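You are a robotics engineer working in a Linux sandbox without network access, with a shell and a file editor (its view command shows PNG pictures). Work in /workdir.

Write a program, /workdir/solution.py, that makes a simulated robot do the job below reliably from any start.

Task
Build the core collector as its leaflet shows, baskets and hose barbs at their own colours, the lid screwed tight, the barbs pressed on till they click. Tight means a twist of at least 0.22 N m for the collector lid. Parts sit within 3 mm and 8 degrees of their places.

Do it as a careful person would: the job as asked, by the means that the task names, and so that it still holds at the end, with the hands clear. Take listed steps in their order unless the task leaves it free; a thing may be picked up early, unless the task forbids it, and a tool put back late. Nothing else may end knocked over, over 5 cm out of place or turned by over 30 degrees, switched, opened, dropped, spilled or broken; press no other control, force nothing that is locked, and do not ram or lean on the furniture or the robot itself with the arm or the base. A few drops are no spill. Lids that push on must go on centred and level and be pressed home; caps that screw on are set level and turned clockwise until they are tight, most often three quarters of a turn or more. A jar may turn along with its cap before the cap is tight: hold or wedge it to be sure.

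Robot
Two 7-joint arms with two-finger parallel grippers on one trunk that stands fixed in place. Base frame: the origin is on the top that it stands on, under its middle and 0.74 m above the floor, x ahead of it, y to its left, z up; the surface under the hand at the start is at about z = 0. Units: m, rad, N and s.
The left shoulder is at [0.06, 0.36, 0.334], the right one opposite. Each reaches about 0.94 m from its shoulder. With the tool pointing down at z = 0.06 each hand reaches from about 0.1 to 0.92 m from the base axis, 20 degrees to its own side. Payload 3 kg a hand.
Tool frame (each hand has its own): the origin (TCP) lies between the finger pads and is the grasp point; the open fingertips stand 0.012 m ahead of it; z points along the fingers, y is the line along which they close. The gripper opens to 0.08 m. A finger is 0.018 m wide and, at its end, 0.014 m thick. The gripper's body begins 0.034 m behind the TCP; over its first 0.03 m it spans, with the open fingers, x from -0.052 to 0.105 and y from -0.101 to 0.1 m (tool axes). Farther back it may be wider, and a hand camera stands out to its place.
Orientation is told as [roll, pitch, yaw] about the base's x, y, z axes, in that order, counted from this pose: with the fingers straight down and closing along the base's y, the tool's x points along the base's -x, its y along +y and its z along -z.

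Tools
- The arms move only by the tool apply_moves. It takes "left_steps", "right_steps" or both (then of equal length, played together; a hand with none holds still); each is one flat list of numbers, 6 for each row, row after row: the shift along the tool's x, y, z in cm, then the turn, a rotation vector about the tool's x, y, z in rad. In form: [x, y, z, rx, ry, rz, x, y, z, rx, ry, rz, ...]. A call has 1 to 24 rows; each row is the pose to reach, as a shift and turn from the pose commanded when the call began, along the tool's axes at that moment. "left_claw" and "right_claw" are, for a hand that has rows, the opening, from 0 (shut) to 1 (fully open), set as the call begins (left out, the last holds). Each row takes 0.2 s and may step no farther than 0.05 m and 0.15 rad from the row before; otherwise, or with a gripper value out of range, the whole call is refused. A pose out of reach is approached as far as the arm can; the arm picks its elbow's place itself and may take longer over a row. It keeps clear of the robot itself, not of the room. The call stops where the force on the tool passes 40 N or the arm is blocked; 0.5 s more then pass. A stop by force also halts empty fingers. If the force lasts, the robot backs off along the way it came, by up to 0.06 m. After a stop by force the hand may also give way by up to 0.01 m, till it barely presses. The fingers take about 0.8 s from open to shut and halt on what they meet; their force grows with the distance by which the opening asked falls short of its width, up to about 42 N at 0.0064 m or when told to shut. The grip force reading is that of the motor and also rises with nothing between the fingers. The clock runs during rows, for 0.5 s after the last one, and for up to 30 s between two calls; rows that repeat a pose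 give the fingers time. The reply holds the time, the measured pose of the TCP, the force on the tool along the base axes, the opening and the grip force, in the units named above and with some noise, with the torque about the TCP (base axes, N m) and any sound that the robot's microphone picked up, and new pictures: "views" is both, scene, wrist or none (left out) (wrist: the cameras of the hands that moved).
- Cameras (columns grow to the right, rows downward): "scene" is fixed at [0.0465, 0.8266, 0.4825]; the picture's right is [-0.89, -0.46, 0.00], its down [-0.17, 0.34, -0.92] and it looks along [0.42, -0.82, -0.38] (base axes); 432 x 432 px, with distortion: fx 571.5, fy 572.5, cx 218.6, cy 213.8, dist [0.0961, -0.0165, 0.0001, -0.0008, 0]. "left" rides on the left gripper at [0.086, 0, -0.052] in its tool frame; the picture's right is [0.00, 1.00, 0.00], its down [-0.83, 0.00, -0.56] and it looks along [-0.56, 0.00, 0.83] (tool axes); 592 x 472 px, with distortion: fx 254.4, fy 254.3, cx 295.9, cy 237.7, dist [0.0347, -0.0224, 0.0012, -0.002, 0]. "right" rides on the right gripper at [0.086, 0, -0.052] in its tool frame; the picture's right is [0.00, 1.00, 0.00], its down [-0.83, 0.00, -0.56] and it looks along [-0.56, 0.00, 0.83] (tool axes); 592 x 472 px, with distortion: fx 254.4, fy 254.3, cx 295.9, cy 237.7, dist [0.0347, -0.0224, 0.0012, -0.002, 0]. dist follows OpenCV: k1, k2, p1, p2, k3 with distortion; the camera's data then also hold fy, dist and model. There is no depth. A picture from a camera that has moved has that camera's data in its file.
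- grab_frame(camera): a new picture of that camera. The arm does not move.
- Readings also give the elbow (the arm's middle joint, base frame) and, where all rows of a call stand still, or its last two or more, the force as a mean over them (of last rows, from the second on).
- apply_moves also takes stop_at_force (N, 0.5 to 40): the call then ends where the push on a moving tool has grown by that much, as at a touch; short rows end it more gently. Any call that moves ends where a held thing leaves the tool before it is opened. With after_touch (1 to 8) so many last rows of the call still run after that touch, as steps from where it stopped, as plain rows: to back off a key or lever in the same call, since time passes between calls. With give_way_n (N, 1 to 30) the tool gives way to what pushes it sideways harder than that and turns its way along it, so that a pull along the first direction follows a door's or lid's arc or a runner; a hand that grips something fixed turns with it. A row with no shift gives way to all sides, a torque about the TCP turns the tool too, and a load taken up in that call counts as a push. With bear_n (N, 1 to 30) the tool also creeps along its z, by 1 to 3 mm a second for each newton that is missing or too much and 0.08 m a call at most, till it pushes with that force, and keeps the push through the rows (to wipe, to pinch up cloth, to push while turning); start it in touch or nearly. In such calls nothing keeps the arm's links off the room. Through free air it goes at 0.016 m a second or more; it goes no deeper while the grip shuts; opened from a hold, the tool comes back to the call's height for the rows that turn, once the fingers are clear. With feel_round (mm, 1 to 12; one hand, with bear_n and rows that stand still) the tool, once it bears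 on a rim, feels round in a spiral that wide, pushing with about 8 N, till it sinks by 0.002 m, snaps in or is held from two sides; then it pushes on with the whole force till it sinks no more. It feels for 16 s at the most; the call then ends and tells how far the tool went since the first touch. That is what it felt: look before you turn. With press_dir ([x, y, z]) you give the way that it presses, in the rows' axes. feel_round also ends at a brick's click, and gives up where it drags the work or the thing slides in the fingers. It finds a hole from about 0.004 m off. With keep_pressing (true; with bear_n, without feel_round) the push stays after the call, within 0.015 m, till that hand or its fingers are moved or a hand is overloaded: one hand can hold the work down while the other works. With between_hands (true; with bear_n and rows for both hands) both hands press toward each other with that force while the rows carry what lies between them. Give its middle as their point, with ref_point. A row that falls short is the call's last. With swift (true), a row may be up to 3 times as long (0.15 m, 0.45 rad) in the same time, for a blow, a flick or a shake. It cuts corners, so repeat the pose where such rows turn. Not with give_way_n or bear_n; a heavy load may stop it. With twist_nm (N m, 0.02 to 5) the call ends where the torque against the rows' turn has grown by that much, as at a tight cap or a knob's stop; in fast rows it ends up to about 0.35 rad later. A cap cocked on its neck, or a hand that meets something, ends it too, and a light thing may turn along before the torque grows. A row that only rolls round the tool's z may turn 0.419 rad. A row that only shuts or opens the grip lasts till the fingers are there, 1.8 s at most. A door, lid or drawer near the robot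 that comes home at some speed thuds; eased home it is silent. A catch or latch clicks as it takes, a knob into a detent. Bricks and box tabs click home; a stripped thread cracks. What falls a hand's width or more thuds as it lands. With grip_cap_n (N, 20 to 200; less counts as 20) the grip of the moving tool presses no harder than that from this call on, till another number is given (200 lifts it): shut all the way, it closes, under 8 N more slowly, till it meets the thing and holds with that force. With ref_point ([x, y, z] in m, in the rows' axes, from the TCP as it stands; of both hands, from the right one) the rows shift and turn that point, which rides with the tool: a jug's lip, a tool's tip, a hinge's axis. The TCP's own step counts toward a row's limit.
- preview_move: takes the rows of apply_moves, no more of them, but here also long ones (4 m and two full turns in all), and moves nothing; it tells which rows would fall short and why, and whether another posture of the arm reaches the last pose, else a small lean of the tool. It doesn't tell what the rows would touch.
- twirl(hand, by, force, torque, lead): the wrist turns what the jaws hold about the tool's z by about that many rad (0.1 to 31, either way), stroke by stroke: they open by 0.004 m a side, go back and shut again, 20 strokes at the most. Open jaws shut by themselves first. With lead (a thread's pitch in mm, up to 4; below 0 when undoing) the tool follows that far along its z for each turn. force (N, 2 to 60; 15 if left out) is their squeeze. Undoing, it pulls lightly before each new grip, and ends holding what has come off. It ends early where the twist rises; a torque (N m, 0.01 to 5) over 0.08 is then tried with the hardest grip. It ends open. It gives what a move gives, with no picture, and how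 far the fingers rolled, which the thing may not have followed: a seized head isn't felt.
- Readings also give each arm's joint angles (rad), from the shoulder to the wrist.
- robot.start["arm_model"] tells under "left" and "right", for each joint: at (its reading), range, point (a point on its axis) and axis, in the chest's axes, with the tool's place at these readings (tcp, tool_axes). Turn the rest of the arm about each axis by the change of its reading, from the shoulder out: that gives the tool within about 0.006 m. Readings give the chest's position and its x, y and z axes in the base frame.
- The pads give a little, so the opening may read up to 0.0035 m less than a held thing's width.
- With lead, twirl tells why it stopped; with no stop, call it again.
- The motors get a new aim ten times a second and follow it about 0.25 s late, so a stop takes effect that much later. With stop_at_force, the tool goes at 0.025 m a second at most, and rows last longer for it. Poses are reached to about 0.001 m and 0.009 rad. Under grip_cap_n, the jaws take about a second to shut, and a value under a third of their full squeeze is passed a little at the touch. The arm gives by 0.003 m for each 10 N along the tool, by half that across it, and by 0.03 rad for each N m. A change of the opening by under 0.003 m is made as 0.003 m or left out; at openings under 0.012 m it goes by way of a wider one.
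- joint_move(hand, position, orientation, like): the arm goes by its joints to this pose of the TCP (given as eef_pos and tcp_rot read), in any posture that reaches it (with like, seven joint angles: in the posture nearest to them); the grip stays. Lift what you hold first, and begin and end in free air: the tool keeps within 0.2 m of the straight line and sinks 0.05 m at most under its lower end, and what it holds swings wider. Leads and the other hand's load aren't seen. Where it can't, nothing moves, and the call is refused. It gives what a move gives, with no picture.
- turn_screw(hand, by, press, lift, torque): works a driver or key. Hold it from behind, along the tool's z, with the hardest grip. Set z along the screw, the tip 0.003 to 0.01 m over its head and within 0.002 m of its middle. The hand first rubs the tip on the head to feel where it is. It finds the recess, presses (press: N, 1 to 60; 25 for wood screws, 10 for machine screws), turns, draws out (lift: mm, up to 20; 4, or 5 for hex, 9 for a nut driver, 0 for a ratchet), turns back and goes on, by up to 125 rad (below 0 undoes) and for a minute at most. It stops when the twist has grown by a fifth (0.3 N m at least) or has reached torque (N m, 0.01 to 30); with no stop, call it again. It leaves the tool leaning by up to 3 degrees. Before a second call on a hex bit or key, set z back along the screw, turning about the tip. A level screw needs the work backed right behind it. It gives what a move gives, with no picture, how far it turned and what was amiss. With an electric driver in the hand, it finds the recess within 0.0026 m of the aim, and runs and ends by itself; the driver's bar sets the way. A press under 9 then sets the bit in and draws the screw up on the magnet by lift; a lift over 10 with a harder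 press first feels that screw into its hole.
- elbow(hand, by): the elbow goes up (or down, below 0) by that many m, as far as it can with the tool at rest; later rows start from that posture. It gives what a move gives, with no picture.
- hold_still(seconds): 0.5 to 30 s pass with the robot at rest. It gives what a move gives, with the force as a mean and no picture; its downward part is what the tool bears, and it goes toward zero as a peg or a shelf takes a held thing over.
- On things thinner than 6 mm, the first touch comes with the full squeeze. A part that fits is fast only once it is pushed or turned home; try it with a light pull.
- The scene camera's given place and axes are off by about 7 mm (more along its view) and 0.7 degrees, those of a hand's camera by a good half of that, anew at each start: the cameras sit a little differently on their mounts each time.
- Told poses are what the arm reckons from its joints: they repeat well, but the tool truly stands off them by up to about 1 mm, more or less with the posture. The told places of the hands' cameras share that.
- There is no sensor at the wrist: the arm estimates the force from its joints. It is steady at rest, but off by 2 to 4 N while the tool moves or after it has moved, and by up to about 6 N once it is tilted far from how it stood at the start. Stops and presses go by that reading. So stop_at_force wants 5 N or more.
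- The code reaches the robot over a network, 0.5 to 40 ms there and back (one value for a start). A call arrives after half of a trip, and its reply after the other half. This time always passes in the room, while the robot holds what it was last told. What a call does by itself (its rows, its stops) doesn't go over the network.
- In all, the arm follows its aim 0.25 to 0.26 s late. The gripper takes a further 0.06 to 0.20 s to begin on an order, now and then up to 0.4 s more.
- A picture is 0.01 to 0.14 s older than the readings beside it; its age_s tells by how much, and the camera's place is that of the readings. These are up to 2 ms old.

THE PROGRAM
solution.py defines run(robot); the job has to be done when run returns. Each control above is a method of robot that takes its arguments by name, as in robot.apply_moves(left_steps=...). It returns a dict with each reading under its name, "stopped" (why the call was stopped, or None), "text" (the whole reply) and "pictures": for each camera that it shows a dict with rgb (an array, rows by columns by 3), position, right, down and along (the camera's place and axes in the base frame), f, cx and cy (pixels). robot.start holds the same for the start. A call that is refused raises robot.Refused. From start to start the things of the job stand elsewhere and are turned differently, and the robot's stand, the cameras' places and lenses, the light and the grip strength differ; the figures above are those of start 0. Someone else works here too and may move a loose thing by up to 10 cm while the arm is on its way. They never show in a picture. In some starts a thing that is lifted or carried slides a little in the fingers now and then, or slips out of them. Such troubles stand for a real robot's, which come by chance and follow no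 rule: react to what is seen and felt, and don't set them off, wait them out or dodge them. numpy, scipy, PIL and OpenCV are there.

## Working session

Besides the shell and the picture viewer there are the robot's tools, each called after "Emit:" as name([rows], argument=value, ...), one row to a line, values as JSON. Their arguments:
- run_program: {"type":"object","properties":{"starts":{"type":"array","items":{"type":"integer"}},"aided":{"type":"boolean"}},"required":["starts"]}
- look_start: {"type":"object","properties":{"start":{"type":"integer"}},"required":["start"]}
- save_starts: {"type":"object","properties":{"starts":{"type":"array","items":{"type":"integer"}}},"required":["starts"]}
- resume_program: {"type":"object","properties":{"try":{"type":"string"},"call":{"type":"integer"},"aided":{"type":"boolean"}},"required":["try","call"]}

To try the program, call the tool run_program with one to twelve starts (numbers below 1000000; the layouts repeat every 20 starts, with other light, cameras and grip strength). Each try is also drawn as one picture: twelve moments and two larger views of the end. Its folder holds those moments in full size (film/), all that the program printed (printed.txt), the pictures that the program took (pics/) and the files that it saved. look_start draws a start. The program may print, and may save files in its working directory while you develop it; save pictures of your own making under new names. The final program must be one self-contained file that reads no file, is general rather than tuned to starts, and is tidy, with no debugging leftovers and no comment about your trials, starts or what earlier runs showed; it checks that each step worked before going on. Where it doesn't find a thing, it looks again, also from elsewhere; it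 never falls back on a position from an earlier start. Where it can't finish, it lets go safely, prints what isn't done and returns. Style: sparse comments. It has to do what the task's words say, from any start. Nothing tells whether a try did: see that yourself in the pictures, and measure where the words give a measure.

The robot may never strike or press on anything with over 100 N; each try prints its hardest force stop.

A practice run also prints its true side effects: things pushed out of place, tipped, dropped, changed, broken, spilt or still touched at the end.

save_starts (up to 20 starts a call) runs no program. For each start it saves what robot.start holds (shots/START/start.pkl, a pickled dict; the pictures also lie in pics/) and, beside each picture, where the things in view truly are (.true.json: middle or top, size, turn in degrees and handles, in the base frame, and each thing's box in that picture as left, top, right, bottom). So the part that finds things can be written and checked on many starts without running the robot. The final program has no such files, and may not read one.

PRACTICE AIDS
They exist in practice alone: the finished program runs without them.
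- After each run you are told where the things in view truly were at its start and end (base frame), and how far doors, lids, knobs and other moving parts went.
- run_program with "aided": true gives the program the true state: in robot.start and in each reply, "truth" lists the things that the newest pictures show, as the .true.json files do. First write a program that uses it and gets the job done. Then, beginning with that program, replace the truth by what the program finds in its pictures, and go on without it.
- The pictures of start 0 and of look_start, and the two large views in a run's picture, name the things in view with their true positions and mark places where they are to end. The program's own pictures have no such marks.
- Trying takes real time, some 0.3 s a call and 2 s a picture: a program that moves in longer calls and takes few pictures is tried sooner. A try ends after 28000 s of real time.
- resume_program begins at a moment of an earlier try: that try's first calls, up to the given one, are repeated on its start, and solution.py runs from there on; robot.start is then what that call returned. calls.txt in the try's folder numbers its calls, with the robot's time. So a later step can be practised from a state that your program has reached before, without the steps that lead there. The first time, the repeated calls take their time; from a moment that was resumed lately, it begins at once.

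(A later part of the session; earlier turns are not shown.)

Emit:
run_program(starts=[1000,2021,3042,4063,5084,6105,7126,8147,9168,10189,11210,12231])

```text
start 1000: the program ran to its end; ended at 887 s after 580 calls; force stops 1, the hardest at 44 N; side effects: none; picture: runs/032_start1000/film.png
truly, at the start (base frame, m): sieve disc middle [0.255, 0.175, 0.019], turned 149.0 degrees; basket carousel middle [0.42, 0.304, 0.018], turned -71.0 degrees; red core basket middle [0.39, -0.02, 0.031], turned -90.0 degrees; orange core basket middle [0.43, 0.125, 0.031], turned -114.0 degrees; yellow core basket middle [0.347, -0.115, 0.031], turned -74.0 degrees; green core basket middle [0.39, 0.06, 0.031], turned -90.0 degrees; blue core basket middle [0.39, -0.06, 0.031], turned -90.0 degrees; purple core basket middle [0.39, 0.02, 0.031], turned -90.0 degrees; seal ring middle [0.265, -0.205, 0.012], turned -90.0 degrees; collector lid middle [0.434, -0.242, 0.035], turned -94.0 degrees; vacuum hose barb middle [0.455, 0.057, 0.017], turned 159.0 degrees; probe hose barb middle [0.466, -0.05, 0.017], turned -19.0 degrees; yellow sorting bin middle [0.6, 0.395, 0.028], turned -90.0 degrees; core collector leaflet middle [0.62, 0.0, 0.133], turned -90.0 degrees; blue sorting bin middle [0.6, 0.55, 0.028], turned -90.0 degrees; grey sorting bin middle [0.6, -0.395, 0.028], turned -90.0 degrees
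truly, at the end (base frame, m): sieve disc middle [0.269, -0.001, 0.031], turned 142.0 degrees; basket carousel middle [0.27, 0.0, 0.054], turned -91.0 degrees; red core basket middle [0.27, -0.036, 0.047], turned -90.0 degrees; orange core basket middle [0.301, -0.018, 0.047], turned -114.0 degrees; yellow core basket middle [0.301, 0.018, 0.047], turned -74.0 degrees; green core basket middle [0.27, 0.036, 0.047], turned -90.0 degrees; blue core basket middle [0.24, 0.019, 0.047], turned -90.0 degrees; purple core basket middle [0.239, -0.018, 0.047], turned -135.0 degrees; seal ring middle [0.27, -0.001, 0.042], turned -90.0 degrees; collector lid middle [0.27, 0.0, 0.073], turned -91.0 degrees; vacuum hose barb middle [0.269, -0.046, 0.099], turned -54.0 degrees; probe hose barb middle [0.27, 0.046, 0.099], turned -28.0 degrees; collector cup middle [0.27, 0.0, 0.038], turned -90.0 degrees; core collector board middle [0.345, 0.0, 0.009], turned -90.0 degrees; core collector leaflet middle [0.62, 0.0, 0.133], turned -90.0 degrees; teal sorting bin middle [0.6, -0.55, 0.028], turned -90.0 degrees
The collector is built.

start 2021: the program ran to its end; ended at 757 s after 514 calls; force stops 0; side effects: none; picture: runs/032_start2021/film.png
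truly, at the start (base frame, m): sieve disc middle [0.242, 0.153, 0.019], turned 157.0 degrees; basket carousel middle [0.407, 0.237, 0.02], turned -82.0 degrees; red core basket middle [0.39, -0.02, 0.031], turned -90.0 degrees; orange core basket middle [0.422, 0.107, 0.031], turned 47.0 degrees; yellow core basket middle [0.433, -0.114, 0.031], turned -132.0 degrees; green core basket middle [0.39, 0.06, 0.031], turned -90.0 degrees; blue core basket middle [0.39, -0.06, 0.031], turned -90.0 degrees; purple core basket middle [0.39, 0.02, 0.031], turned -90.0 degrees; seal ring middle [0.265, -0.205, 0.012], turned -90.0 degrees; collector lid middle [0.425, -0.205, 0.035], turned -90.0 degrees; vacuum hose barb middle [0.45, 0.03, 0.025], turned -90.0 degrees; probe hose barb middle [0.45, -0.03, 0.025], turned -90.0 degrees; grey sorting bin middle [0.6, -0.395, 0.028], turned -90.0 degrees; core collector leaflet middle [0.62, 0.0, 0.133], turned -90.0 degrees; yellow sorting bin middle [0.6, 0.395, 0.028], turned -90.0 degrees; teal sorting bin middle [0.6, -0.55, 0.028], turned -90.0 degrees
truly, at the end (base frame, m): basket carousel middle [0.27, 0.0, 0.054], turned -91.0 degrees; red core basket middle [0.27, -0.035, 0.047], turned -90.0 degrees; orange core basket middle [0.301, -0.018, 0.047], turned 48.0 degrees; yellow core basket middle [0.302, 0.018, 0.047], turned -177.0 degrees; green core basket middle [0.27, 0.036, 0.047], turned -90.0 degrees; blue core basket middle [0.24, 0.018, 0.047], turned -90.0 degrees; purple core basket middle [0.239, -0.017, 0.047], turned -136.0 degrees; seal ring middle [0.269, 0.001, 0.042], turned -89.0 degrees; collector lid middle [0.27, 0.0, 0.073], turned -91.0 degrees; vacuum hose barb middle [0.269, -0.046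, 0.099], turned -92.0 degrees; probe hose barb middle [0.271, 0.046, 0.099], turned -88.0 degrees; collector cup middle [0.27, 0.0, 0.038], turned -90.0 degrees; core collector board middle [0.345, 0.0, 0.009], turned -90.0 degrees; core collector leaflet middle [0.62, 0.0, 0.133], turned -90.0 degrees; teal sorting bin middle [0.6, -0.55, 0.028], turned -90.0 degrees
The collector is built.

start 3042: the program ran to its end; ended at 848 s after 556 calls; force stops 0; side effects: none; picture: runs/032_start3042/film.png
truly, at the start (base frame, m): sieve disc middle [0.239, 0.217, 0.019], turned -111.0 degrees; basket carousel middle [0.405, 0.299, 0.018], turned 38.0 degrees; red core basket middle [0.39, -0.02, 0.031], turned -90.0 degrees; orange core basket middle [0.385, 0.165, 0.031], turned -116.0 degrees; yellow core basket middle [0.32, -0.092, 0.031], turned 162.0 degrees; green core basket middle [0.39, 0.06, 0.031], turned -90.0 degrees; blue core basket middle [0.39, -0.06, 0.031], turned -90.0 degrees; purple core basket middle [0.39, 0.02, 0.031], turned -90.0 degrees; seal ring middle [0.265, -0.205, 0.012], turned -90.0 degrees; collector lid middle [0.432, -0.173, 0.035], turned 180.0 degrees; vacuum hose barb middle [0.429, 0.016, 0.016], turned -65.0 degrees; probe hose barb middle [0.455, -0.053, 0.016], turned -146.0 degrees; core collector leaflet middle [0.62, 0.0, 0.133], turned -90.0 degrees; yellow sorting bin middle [0.6, 0.395, 0.028], turned -90.0 degrees; grey sorting bin middle [0.6, -0.395, 0.028], turned -90.0 degrees; core collector board middle [0.345, 0.0, 0.009], turned -90.0 degrees
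truly, at the end (base frame, m): sieve disc middle [0.27, 0.0, 0.031], turned -112.0 degrees; basket carousel middle [0.27, 0.001, 0.054], turned -90.0 degrees; red core basket middle [0.271, -0.035, 0.047], turned -90.0 degrees; orange core basket middle [0.301, -0.016, 0.047], turned -116.0 degrees; yellow core basket middle [0.301, 0.019, 0.047], turned 102.0 degrees; green core basket middle [0.271, 0.037, 0.047], turned -120.0 degrees; blue core basket middle [0.239, 0.019, 0.047], turned -90.0 degrees; purple core basket middle [0.239, -0.017, 0.047], turned -125.0 degrees; seal ring middle [0.27, 0.0, 0.042], turned -92.0 degrees; collector lid middle [0.27, 0.0, 0.073], turned -94.0 degrees; vacuum hose barb middle [0.267, -0.045, 0.099], turned 30.0 degrees; probe hose barb middle [0.273, 0.046, 0.099], turned 71.0 degrees; collector cup middle [0.27, 0.0, 0.038], turned -90.0 degrees; core collector board middle [0.345, 0.0, 0.009], turned -90.0 degrees; core collector leaflet middle [0.62, 0.0, 0.133], turned -90.0 degrees; blue sorting bin middle [0.6, 0.55, 0.028], turned -90.0 degrees
The collector is built.

start 4063: the program ran to its end; ended at 668 s after 467 calls; force stops 0; side effects: none; picture: runs/032_start4063/film.png
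truly, at the start (base frame, m): sieve disc middle [0.259, 0.178, 0.019], turned -66.0 degrees; basket carousel middle [0.415, 0.215, 0.02], turned -55.0 degrees; red core basket middle [0.39, -0.02, 0.031], turned -90.0 degrees; orange core basket middle [0.39, 0.1, 0.031], turned -90.0 degrees; yellow core basket middle [0.433, -0.105, 0.031], turned 97.0 degrees; green core basket middle [0.39, 0.06, 0.031], turned -90.0 degrees; blue core basket middle [0.39, -0.06, 0.031], turned -90.0 degrees; purple core basket middle [0.39, 0.02, 0.031], turned -90.0 degrees; seal ring middle [0.27, -0.168, 0.012], turned -102.0 degrees; collector lid middle [0.425, -0.205, 0.035], turned -90.0 degrees; vacuum hose barb middle [0.45, 0.03, 0.025], turned -90.0 degrees; probe hose barb middle [0.45, -0.03, 0.025], turned -90.0 degrees; core collector leaflet middle [0.62, 0.0, 0.133], turned -90.0 degrees; yellow sorting bin middle [0.6, 0.395, 0.028], turned -90.0 degrees; grey sorting bin middle [0.6, -0.395, 0.028], turned -90.0 degrees; blue sorting bin middle [0.6, 0.55, 0.028], turned -90.0 degrees
truly, at the end (base frame, m): sieve disc middle [0.27, 0.0, 0.031], turned -66.0 degrees; basket carousel middle [0.27, 0.0, 0.054], turned -91.0 degrees; red core basket middle [0.269, -0.035, 0.047], turned -90.0 degrees; orange core basket middle [0.301, -0.019, 0.047], turned -90.0 degrees; yellow core basket middle [0.302, 0.017, 0.047], turned 66.0 degrees; green core basket middle [0.271, 0.036, 0.047], turned -120.0 degrees; blue core basket middle [0.239, 0.019, 0.047], turned -90.0 degrees; purple core basket middle [0.239, -0.017, 0.047], turned -135.0 degrees; seal ring middle [0.27, 0.0, 0.042], turned -88.0 degrees; collector lid middle [0.27, 0.0, 0.073], turned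 -92.0 degrees; vacuum hose barb middle [0.269, -0.046, 0.099], turned -91.0 degrees; probe hose barb middle [0.271, 0.046, 0.099], turned -91.0 degrees; collector cup middle [0.27, 0.0, 0.038], turned -90.0 degrees; core collector board middle [0.345, 0.0, 0.009], turned -90.0 degrees; core collector leaflet middle [0.62, 0.0, 0.133], turned -90.0 degrees; blue sorting bin middle [0.6, 0.55, 0.028], turned -90.0 degrees
The collector is built.

start 5084: the program ran to its end; ended at 796 s after 531 calls; force stops 0; side effects: none; picture: runs/032_start5084/film.png
truly, at the start (base frame, m): sieve disc middle [0.184, 0.257, 0.019], turned -179.0 degrees; basket carousel middle [0.415, 0.215, 0.02], turned -55.0 degrees; red core basket middle [0.39, -0.02, 0.031], turned -90.0 degrees; orange core basket middle [0.431, 0.113, 0.031], turned -54.0 degrees; yellow core basket middle [0.337, -0.105, 0.031], turned -106.0 degrees; green core basket middle [0.39, 0.06, 0.031], turned -90.0 degrees; blue core basket middle [0.39, -0.06, 0.031], turned -90.0 degrees; purple core basket middle [0.39, 0.02, 0.031], turned -90.0 degrees; seal ring middle [0.265, -0.205, 0.012], turned -90.0 degrees; collector lid middle [0.425, -0.205, 0.035], turned -90.0 degrees; vacuum hose barb middle [0.45, 0.03, 0.025], turned -90.0 degrees; probe hose barb middle [0.453, -0.005, 0.017], turned -43.0 degrees; core collector leaflet middle [0.62, 0.0, 0.133], turned -90.0 degrees; yellow sorting bin middle [0.6, 0.395, 0.028], turned -90.0 degrees; core collector board middle [0.345, 0.0, 0.009], turned -90.0 degrees; grey sorting bin middle [0.6, -0.395, 0.028], turned -90.0 degrees
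truly, at the end (base frame, m): basket carousel middle [0.27, -0.001, 0.054], turned -91.0 degrees; red core basket middle [0.269, -0.037, 0.047], turned -90.0 degrees; orange core basket middle [0.3, -0.019, 0.047], turned -55.0 degrees; yellow core basket middle [0.302, 0.017, 0.047], turned -106.0 degrees; green core basket middle [0.27, 0.035, 0.047], turned -90.0 degrees; blue core basket middle [0.239, 0.017, 0.047], turned -90.0 degrees; purple core basket middle [0.238, -0.018, 0.047], turned -135.0 degrees; seal ring middle [0.269, -0.001, 0.042], turned -91.0 degrees; collector lid middle [0.27, 0.0, 0.073], turned -92.0 degrees; vacuum hose barb middle [0.268, -0.046, 0.099], turned -90.0 degrees; probe hose barb middle [0.271, 0.046, 0.099], turned 58.0 degrees; collector cup middle [0.27, 0.0, 0.038], turned -90.0 degrees; core collector board middle [0.345, 0.0, 0.009], turned -90.0 degrees; core collector leaflet middle [0.62, 0.0, 0.133], turned -90.0 degrees; blue sorting bin middle [0.6, 0.55, 0.028], turned -90.0 degrees
The collector is built.

start 6105: the program ran to its end; ended at 1193 s after 776 calls; force stops 4, the hardest at 61 N; side effects: none; picture: runs/032_start6105/film.png
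truly, at the start (base frame, m): sieve disc middle [0.238, 0.277, 0.019], turned 31.0 degrees; basket carousel middle [0.392, 0.252, 0.02], turned -87.0 degrees; red core basket middle [0.39, 0.03, 0.031], turned -90.0 degrees; orange core basket middle [0.328, 0.161, 0.031], turned -102.0 degrees; yellow core basket middle [0.341, -0.069, 0.031], turned -178.0 degrees; green core basket middle [0.39, 0.11, 0.031], turned -90.0 degrees; blue core basket middle [0.303, -0.042, 0.031], turned -86.0 degrees; purple core basket middle [0.39, 0.07, 0.031], turned -90.0 degrees; seal ring middle [0.265, -0.155, 0.012], turned -90.0 degrees; collector lid middle [0.418, -0.175, 0.035], turned 100.0 degrees; vacuum hose barb middle [0.435, 0.109, 0.017], turned 163.0 degrees; probe hose barb middle [0.442, -0.007, 0.017], turned -34.0 degrees; core collector leaflet middle [0.62, 0.05, 0.133], turned -90.0 degrees; yellow sorting bin middle [0.6, 0.445, 0.028], turned -90.0 degrees; grey sorting bin middle [0.6, -0.345, 0.028], turned -90.0 degrees; core collector board middle [0.345, 0.05, 0.009], turned -90.0 degrees
truly, at the end (base frame, m): sieve disc middle [0.273, 0.054, 0.031], turned 23.0 degrees; basket carousel middle [0.273, 0.054, 0.054], turned -106.0 degrees; red core basket middle [0.264, 0.02, 0.047], turned -105.0 degrees; orange core basket middle [0.298, 0.028, 0.047], turned -117.0 degrees; yellow core basket middle [0.308, 0.063, 0.047], turned -164.0 degrees; green core basket middle [0.283, 0.089, 0.047], turned -105.0 degrees; blue core basket middle [0.248, 0.081, 0.047], turned -101.0 degrees; purple core basket middle [0.239, 0.046, 0.047], turned -150.0 degrees; seal ring middle [0.273, 0.054, 0.042], turned -88.0 degrees; collector lid middle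 [0.273, 0.054, 0.073], turned -106.0 degrees; vacuum hose barb middle [0.26, 0.01, 0.099], turned 21.0 degrees; probe hose barb middle [0.285, 0.098, 0.099], turned 25.0 degrees; collector cup middle [0.273, 0.054, 0.038], turned -105.0 degrees; core collector board middle [0.345, 0.05, 0.009], turned -90.0 degrees; core collector leaflet middle [0.62, 0.05, 0.133], turned -90.0 degrees; blue sorting bin middle [0.6, 0.6, 0.028], turned -90.0 degrees
green barb: it does not click.
green barb: it does not click.
green barb: it does not click.
green barb: it does not click.
The collector is built.

start 7126: the program ran to its end; ended at 894 s after 591 calls; force stops 0; side effects: none; picture: runs/032_start7126/film.png
truly, at the start (base frame, m): basket carousel middle [0.398, 0.275, 0.02], turned -162.0 degrees; red core basket middle [0.39, 0.03, 0.031], turned -90.0 degrees; orange core basket middle [0.351, 0.159, 0.031], turned 85.0 degrees; yellow core basket middle [0.283, -0.062, 0.031], turned -96.0 degrees; green core basket middle [0.39, 0.11, 0.031], turned -90.0 degrees; blue core basket middle [0.39, -0.01, 0.031], turned -90.0 degrees; purple core basket middle [0.39, 0.07, 0.031], turned -90.0 degrees; seal ring middle [0.25, -0.25, 0.011], turned 83.0 degrees; collector lid middle [0.425, -0.155, 0.035], turned -90.0 degrees; vacuum hose barb middle [0.455, 0.108, 0.017], turned 160.0 degrees; probe hose barb middle [0.431, 0.048, 0.017], turned 171.0 degrees; grey sorting bin middle [0.6, -0.345, 0.028], turned -90.0 degrees; core collector leaflet middle [0.62, 0.05, 0.133], turned -90.0 degrees; yellow sorting bin middle [0.6, 0.445, 0.028], turned -90.0 degrees; teal sorting bin middle [0.6, -0.5, 0.028], turned -90.0 degrees
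truly, at the end (base frame, m): sieve disc middle [0.271, 0.05, 0.031], turned -173.0 degrees; basket carousel middle [0.271, 0.05, 0.054], turned -90.0 degrees; red core basket middle [0.27, 0.014, 0.047], turned -91.0 degrees; orange core basket middle [0.301, 0.032, 0.047], turned 85.0 degrees; yellow core basket middle [0.302, 0.067, 0.047], turned -111.0 degrees; green core basket middle [0.271, 0.086, 0.047], turned -90.0 degrees; blue core basket middle [0.24, 0.068, 0.047], turned -90.0 degrees; purple core basket middle [0.24, 0.032, 0.047], turned -90.0 degrees; seal ring middle [0.27, 0.05, 0.042], turned 82.0 degrees; collector lid middle [0.27, 0.05, 0.073], turned -92.0 degrees; vacuum hose barb middle [0.269, 0.004, 0.099], turned -65.0 degrees; probe hose barb middle [0.271, 0.096, 0.099], turned -61.0 degrees; collector cup middle [0.27, 0.05, 0.038], turned -90.0 degrees; core collector board middle [0.345, 0.05, 0.009], turned -90.0 degrees; core collector leaflet middle [0.62, 0.05, 0.133], turned -90.0 degrees
The collector is built.

start 8147: the program ran to its end; ended at 851 s after 551 calls; force stops 0; side effects: none; picture: runs/032_start8147/film.png
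truly, at the start (base frame, m): sieve disc middle [0.172, 0.229, 0.019], turned -5.0 degrees; basket carousel middle [0.364, 0.286, 0.02], turned 26.0 degrees; seal ring middle [0.215, -0.205, 0.012], turned -90.0 degrees; collector lid middle [0.375, -0.205, 0.035], turned -90.0 degrees; vacuum hose barb middle [0.4, 0.03, 0.025], turned -90.0 degrees; yellow sorting bin middle [0.55, 0.395, 0.028], turned -90.0 degrees; grey sorting bin middle [0.55, -0.395, 0.028], turned -90.0 degrees; core collector leaflet middle [0.57, 0.0, 0.133], turned -90.0 degrees; blue sorting bin middle [0.55, 0.55, 0.028], turned -90.0 degrees; teal sorting bin middle [0.55, -0.55, 0.028], turned -90.0 degrees
truly, at the end (base frame, m): sieve disc middle [0.219, 0.001, 0.031], turned 9.0 degrees; basket carousel middle [0.219, 0.001, 0.054], turned -90.0 degrees; red core basket middle [0.219, -0.036, 0.047], turned -90.0 degrees; orange core basket middle [0.251, -0.018, 0.047], turned -127.0 degrees; yellow core basket middle [0.251, 0.018, 0.047], turned 126.0 degrees; green core basket middle [0.22, 0.036, 0.047], turned -64.0 degrees; blue core basket middle [0.188, 0.018, 0.047], turned -105.0 degrees; purple core basket middle [0.189, -0.017, 0.047], turned -136.0 degrees; seal ring middle [0.22, 0.002, 0.042], turned -135.0 degrees; collector lid middle [0.219, 0.001, 0.073], turned -94.0 degrees; vacuum hose barb middle [0.216, -0.045, 0.099], turned -89.0 degrees; probe hose barb middle [0.223, 0.047, 0.099], turned -66.0 degrees; collector cup middle [0.219, 0.001, 0.038], turned -90.0 degrees; core collector board middle [0.295, 0.0, 0.009], turned -90.0 degrees; core collector leaflet middle [0.57, 0.0, 0.133], turned -90.0 degrees; blue sorting bin middle [0.55,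 0.55, 0.028], turned -90.0 degrees
The collector is built.

start 9168: the program ran to its end; ended at 1007 s after 697 calls; force stops 0; side effects: none; picture: runs/032_start9168/film.png
truly, at the start (base frame, m): sieve disc middle [0.179, 0.163, 0.019], turned 92.0 degrees; basket carousel middle [0.402, 0.188, 0.02], turned -63.0 degrees; red core basket middle [0.39, -0.12, 0.031], turned -90.0 degrees; orange core basket middle [0.302, -0.003, 0.031], turned -163.0 degrees; yellow core basket middle [0.39, -0.2, 0.031], turned -90.0 degrees; green core basket middle [0.39, -0.04, 0.031], turned -90.0 degrees; blue core basket middle [0.39, -0.16, 0.031], turned -90.0 degrees; purple core basket middle [0.39, -0.08, 0.031], turned -90.0 degrees; seal ring middle [0.265, -0.305, 0.012], turned -90.0 degrees; collector lid middle [0.425, -0.305, 0.035], turned -90.0 degrees; vacuum hose barb middle [0.437, -0.043, 0.017], turned -172.0 degrees; probe hose barb middle [0.459, -0.122, 0.017], turned 136.0 degrees; core collector leaflet middle [0.622, -0.073, 0.133], turned -90.0 degrees; grey sorting bin middle [0.6, -0.495, 0.028], turned -90.0 degrees; yellow sorting bin middle [0.6, 0.295, 0.028], turned -90.0 degrees; teal sorting bin middle [0.6, -0.65, 0.028], turned -90.0 degrees
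truly, at the end (base frame, m): sieve disc middle [0.268, -0.1, 0.031], turned 128.0 degrees; basket carousel middle [0.269, -0.1, 0.054], turned -91.0 degrees; red core basket middle [0.269, -0.136, 0.047], turned -90.0 degrees; orange core basket middle [0.3, -0.118, 0.047], turned -147.0 degrees; yellow core basket middle [0.3, -0.082, 0.047], turned -120.0 degrees; green core basket middle [0.27, -0.064, 0.047], turned -90.0 degrees; blue core basket middle [0.238, -0.082, 0.047], turned -89.0 degrees; purple core basket middle [0.238, -0.118, 0.047], turned -135.0 degrees; seal ring middle [0.27, -0.1, 0.042], turned -105.0 degrees; collector lid middle [0.269, -0.1, 0.073], turned -90.0 degrees; vacuum hose barb middle [0.269, -0.146, 0.099], turned 74.0 degrees; probe hose barb middle [0.269, -0.054, 0.099], turned -116.0 degrees; collector cup middle [0.269, -0.1, 0.038], turned -90.0 degrees; core collector board middle [0.345, -0.1, 0.009], turned -90.0 degrees; core collector leaflet middle [0.622, -0.073, 0.133], turned -90.0 degrees; teal sorting bin middle [0.6, -0.65, 0.028], turned -90.0 degrees
ring: the fingers did not close on it.
green barb: it does not go in.
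The collector is built.

start 10189: the program ran to its end; ended at 856 s after 570 calls; force stops 0; side effects: none; picture: runs/032_start10189/film.png
truly, at the start (base frame, m): sieve disc middle [0.259, 0.244, 0.019], turned -74.0 degrees; basket carousel middle [0.408, 0.308, 0.02], turned -9.0 degrees; red core basket middle [0.39, 0.03, 0.031], turned -90.0 degrees; orange core basket middle [0.366, 0.123, 0.031], turned -122.0 degrees; yellow core basket middle [0.428, -0.038, 0.031], turned 114.0 degrees; green core basket middle [0.416, 0.11, 0.031], turned 91.0 degrees; blue core basket middle [0.39, -0.01, 0.031], turned -90.0 degrees; purple core basket middle [0.39, 0.07, 0.031], turned -90.0 degrees; seal ring middle [0.25, -0.112, 0.012], turned 176.0 degrees; collector lid middle [0.438, -0.145, 0.035], turned -179.0 degrees; vacuum hose barb middle [0.45, 0.08, 0.025], turned -90.0 degrees; probe hose barb middle [0.45, 0.041, 0.017], turned 69.0 degrees; core collector leaflet middle [0.62, 0.05, 0.133], turned -90.0 degrees; yellow sorting bin middle [0.6, 0.445, 0.028], turned -90.0 degrees; grey sorting bin middle [0.6, -0.345, 0.028], turned -90.0 degrees; blue sorting bin middle [0.6, 0.6, 0.028], turned -90.0 degrees
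truly, at the end (base frame, m): sieve disc middle [0.27, 0.05, 0.031], turned -75.0 degrees; basket carousel middle [0.27, 0.05, 0.054], turned -90.0 degrees; red core basket middle [0.269, 0.014, 0.047], turned -90.0 degrees; orange core basket middle [0.3, 0.032, 0.047], turned -122.0 degrees; yellow core basket middle [0.301, 0.068, 0.047], turned 130.0 degrees; green core basket middle [0.269, 0.086, 0.047], turned 91.0 degrees; blue core basket middle [0.238, 0.068, 0.047], turned -90.0 degrees; purple core basket middle [0.238, 0.032, 0.047], turned -90.0 degrees; seal ring middle [0.27, 0.051, 0.042], turned -169.0 degrees; collector lid middle [0.27, 0.05, 0.073], turned -92.0 degrees; vacuum hose barb middle [0.269, 0.004, 0.099], turned -90.0 degrees; probe hose barb middle [0.272, 0.096, 0.099], turned 61.0 degrees; collector cup middle [0.27, 0.05, 0.038], turned -90.0 degrees; core collector board middle [0.345, 0.05, 0.009], turned -90.0 degrees; core collector leaflet middle [0.62, 0.05, 0.133], turned -90.0 degrees
green barb: the part has slipped out.
The collector is built.

start 11210: the program ran to its end; ended at 757 s after 538 calls; force stops 0; side effects: none; picture: runs/032_start11210/film.png
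truly, at the start (base frame, m): sieve disc middle [0.253, 0.202, 0.019], turned -123.0 degrees; basket carousel middle [0.415, 0.165, 0.02], turned -55.0 degrees; red core basket middle [0.39, -0.07, 0.031], turned -90.0 degrees; orange core basket middle [0.39, 0.05, 0.031], turned -90.0 degrees; yellow core basket middle [0.39, -0.15, 0.031], turned -90.0 degrees; green core basket middle [0.39, 0.01, 0.031], turned -90.0 degrees; blue core basket middle [0.362, -0.112, 0.031], turned 68.0 degrees; purple core basket middle [0.39, -0.03, 0.031], turned -90.0 degrees; seal ring middle [0.229, -0.244, 0.012], turned 0.0 degrees; collector lid middle [0.397, -0.266, 0.035], turned -99.0 degrees; vacuum hose barb middle [0.423, -0.046, 0.017], turned -175.0 degrees; probe hose barb middle [0.45, -0.08, 0.025], turned -90.0 degrees; core collector leaflet middle [0.62, -0.05, 0.133], turned -90.0 degrees; yellow sorting bin middle [0.6, 0.345, 0.028], turned -90.0 degrees; core collector board middle [0.345, -0.05, 0.009], turned -90.0 degrees; grey sorting bin middle [0.6, -0.445, 0.028], turned -90.0 degrees
truly, at the end (base frame, m): sieve disc middle [0.27, -0.051, 0.031], turned -123.0 degrees; basket carousel middle [0.27, -0.051, 0.054], turned -91.0 degrees; red core basket middle [0.27, -0.086, 0.047], turned -90.0 degrees; orange core basket middle [0.301, -0.069, 0.047], turned -90.0 degrees; yellow core basket middle [0.302, -0.033, 0.047], turned -46.0 degrees; green core basket middle [0.27, -0.016, 0.047], turned -92.0 degrees; blue core basket middle [0.239, -0.033, 0.047], turned 68.0 degrees; purple core basket middle [0.239, -0.068, 0.047], turned -44.0 degrees; seal ring middle [0.27, -0.05, 0.042], turned 15.0 degrees; collector lid middle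 [0.27, -0.05, 0.073], turned -91.0 degrees; vacuum hose barb middle [0.269, -0.096, 0.099], turned -30.0 degrees; probe hose barb middle [0.271, -0.004, 0.099], turned -90.0 degrees; collector cup middle [0.27, -0.05, 0.038], turned -90.0 degrees; core collector board middle [0.345, -0.05, 0.009], turned -90.0 degrees; core collector leaflet middle [0.62, -0.05, 0.133], turned -90.0 degrees
The collector is built.

start 12231: the program ran to its end; ended at 797 s after 532 calls; force stops 0; side effects: none; picture: runs/032_start12231/film.png
truly, at the start (base frame, m): sieve disc middle [0.257, 0.334, 0.019], turned 2.0 degrees; basket carousel middle [0.448, 0.268, 0.02], turned -89.0 degrees; red core basket middle [0.39, 0.03, 0.031], turned -90.0 degrees; orange core basket middle [0.284, 0.169, 0.031], turned 38.0 degrees; yellow core basket middle [0.309, -0.063, 0.031], turned -51.0 degrees; green core basket middle [0.39, 0.11, 0.031], turned -90.0 degrees; blue core basket middle [0.39, -0.01, 0.031], turned -90.0 degrees; purple core basket middle [0.39, 0.07, 0.031], turned -90.0 degrees; seal ring middle [0.265, -0.155, 0.012], turned -90.0 degrees; collector lid middle [0.425, -0.155, 0.035], turned -90.0 degrees; vacuum hose barb middle [0.45, 0.08, 0.025], turned -90.0 degrees; probe hose barb middle [0.45, 0.02, 0.025], turned -90.0 degrees; core collector leaflet middle [0.62, 0.05, 0.133], turned -90.0 degrees; grey sorting bin middle [0.6, -0.345, 0.028], turned -90.0 degrees; yellow sorting bin middle [0.6, 0.445, 0.028], turned -90.0 degrees; core collector board middle [0.345, 0.05, 0.009], turned -90.0 degrees
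truly, at the end (base frame, m): sieve disc middle [0.27, 0.05, 0.031], turned -1.0 degrees; basket carousel middle [0.269, 0.049, 0.054], turned -89.0 degrees; red core basket middle [0.27, 0.013, 0.047], turned -89.0 degrees; orange core basket middle [0.301, 0.032, 0.047], turned 39.0 degrees; yellow core basket middle [0.3, 0.068, 0.047], turned -50.0 degrees; green core basket middle [0.268, 0.085, 0.047], turned -89.0 degrees; blue core basket middle [0.238, 0.067, 0.047], turned -89.0 degrees; purple core basket middle [0.238, 0.031, 0.047], turned -134.0 degrees; seal ring middle [0.27, 0.05, 0.042], turned -74.0 degrees; collector lid middle [0.269, 0.05, 0.073], turned -91.0 degrees; vacuum hose barb middle [0.268, 0.004, 0.099], turned -91.0 degrees; probe hose barb middle [0.27, 0.096, 0.099], turned -92.0 degrees; collector cup middle [0.269, 0.05, 0.038], turned -89.0 degrees; core collector board middle [0.345, 0.05, 0.009], turned -90.0 degrees; core collector leaflet middle [0.62, 0.05, 0.133], turned -90.0 degrees; blue sorting bin middle [0.6, 0.6, 0.028], turned -90.0 degrees
sieve: the part has slipped out.
red basket: the part has slipped out.
The collector is built.
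```

```bash
cd /workdir; md5sum solution.py dev/final_a.py; ls runs | grep 032; ls runs/032_start6105 runs/032_start6105/film; cat runs/032_start6105/printed.txt; wc -l runs/032_start6105/calls.txt
```

```text
61336a52b365a66a84123a7ce442f24a  solution.py
61336a52b365a66a84123a7ce442f24a  dev/final_a.py
032_start1000
032_start10189
032_start11210
032_start12231
032_start2021
032_start3042
032_start4063
032_start5084
032_start6105
032_start7126
032_start8147
032_start9168
runs/032_start6105:
calls.txt
film
film.png
pics
printed.txt
solution.py

runs/032_start6105/film:
00_0s.png
01_36s.png
02_94s.png
03_132s.png
04_183s.png
05_287s.png
06_398s.png
07_609s.png
08_714s.png
09_835s.png
10_1029s.png
11_1193s.png
green barb: it does not click.
green barb: it does not click.
green barb: it does not click.
green barb: it does not click.
The collector is built.
776 runs/032_start6105/calls.txt
```

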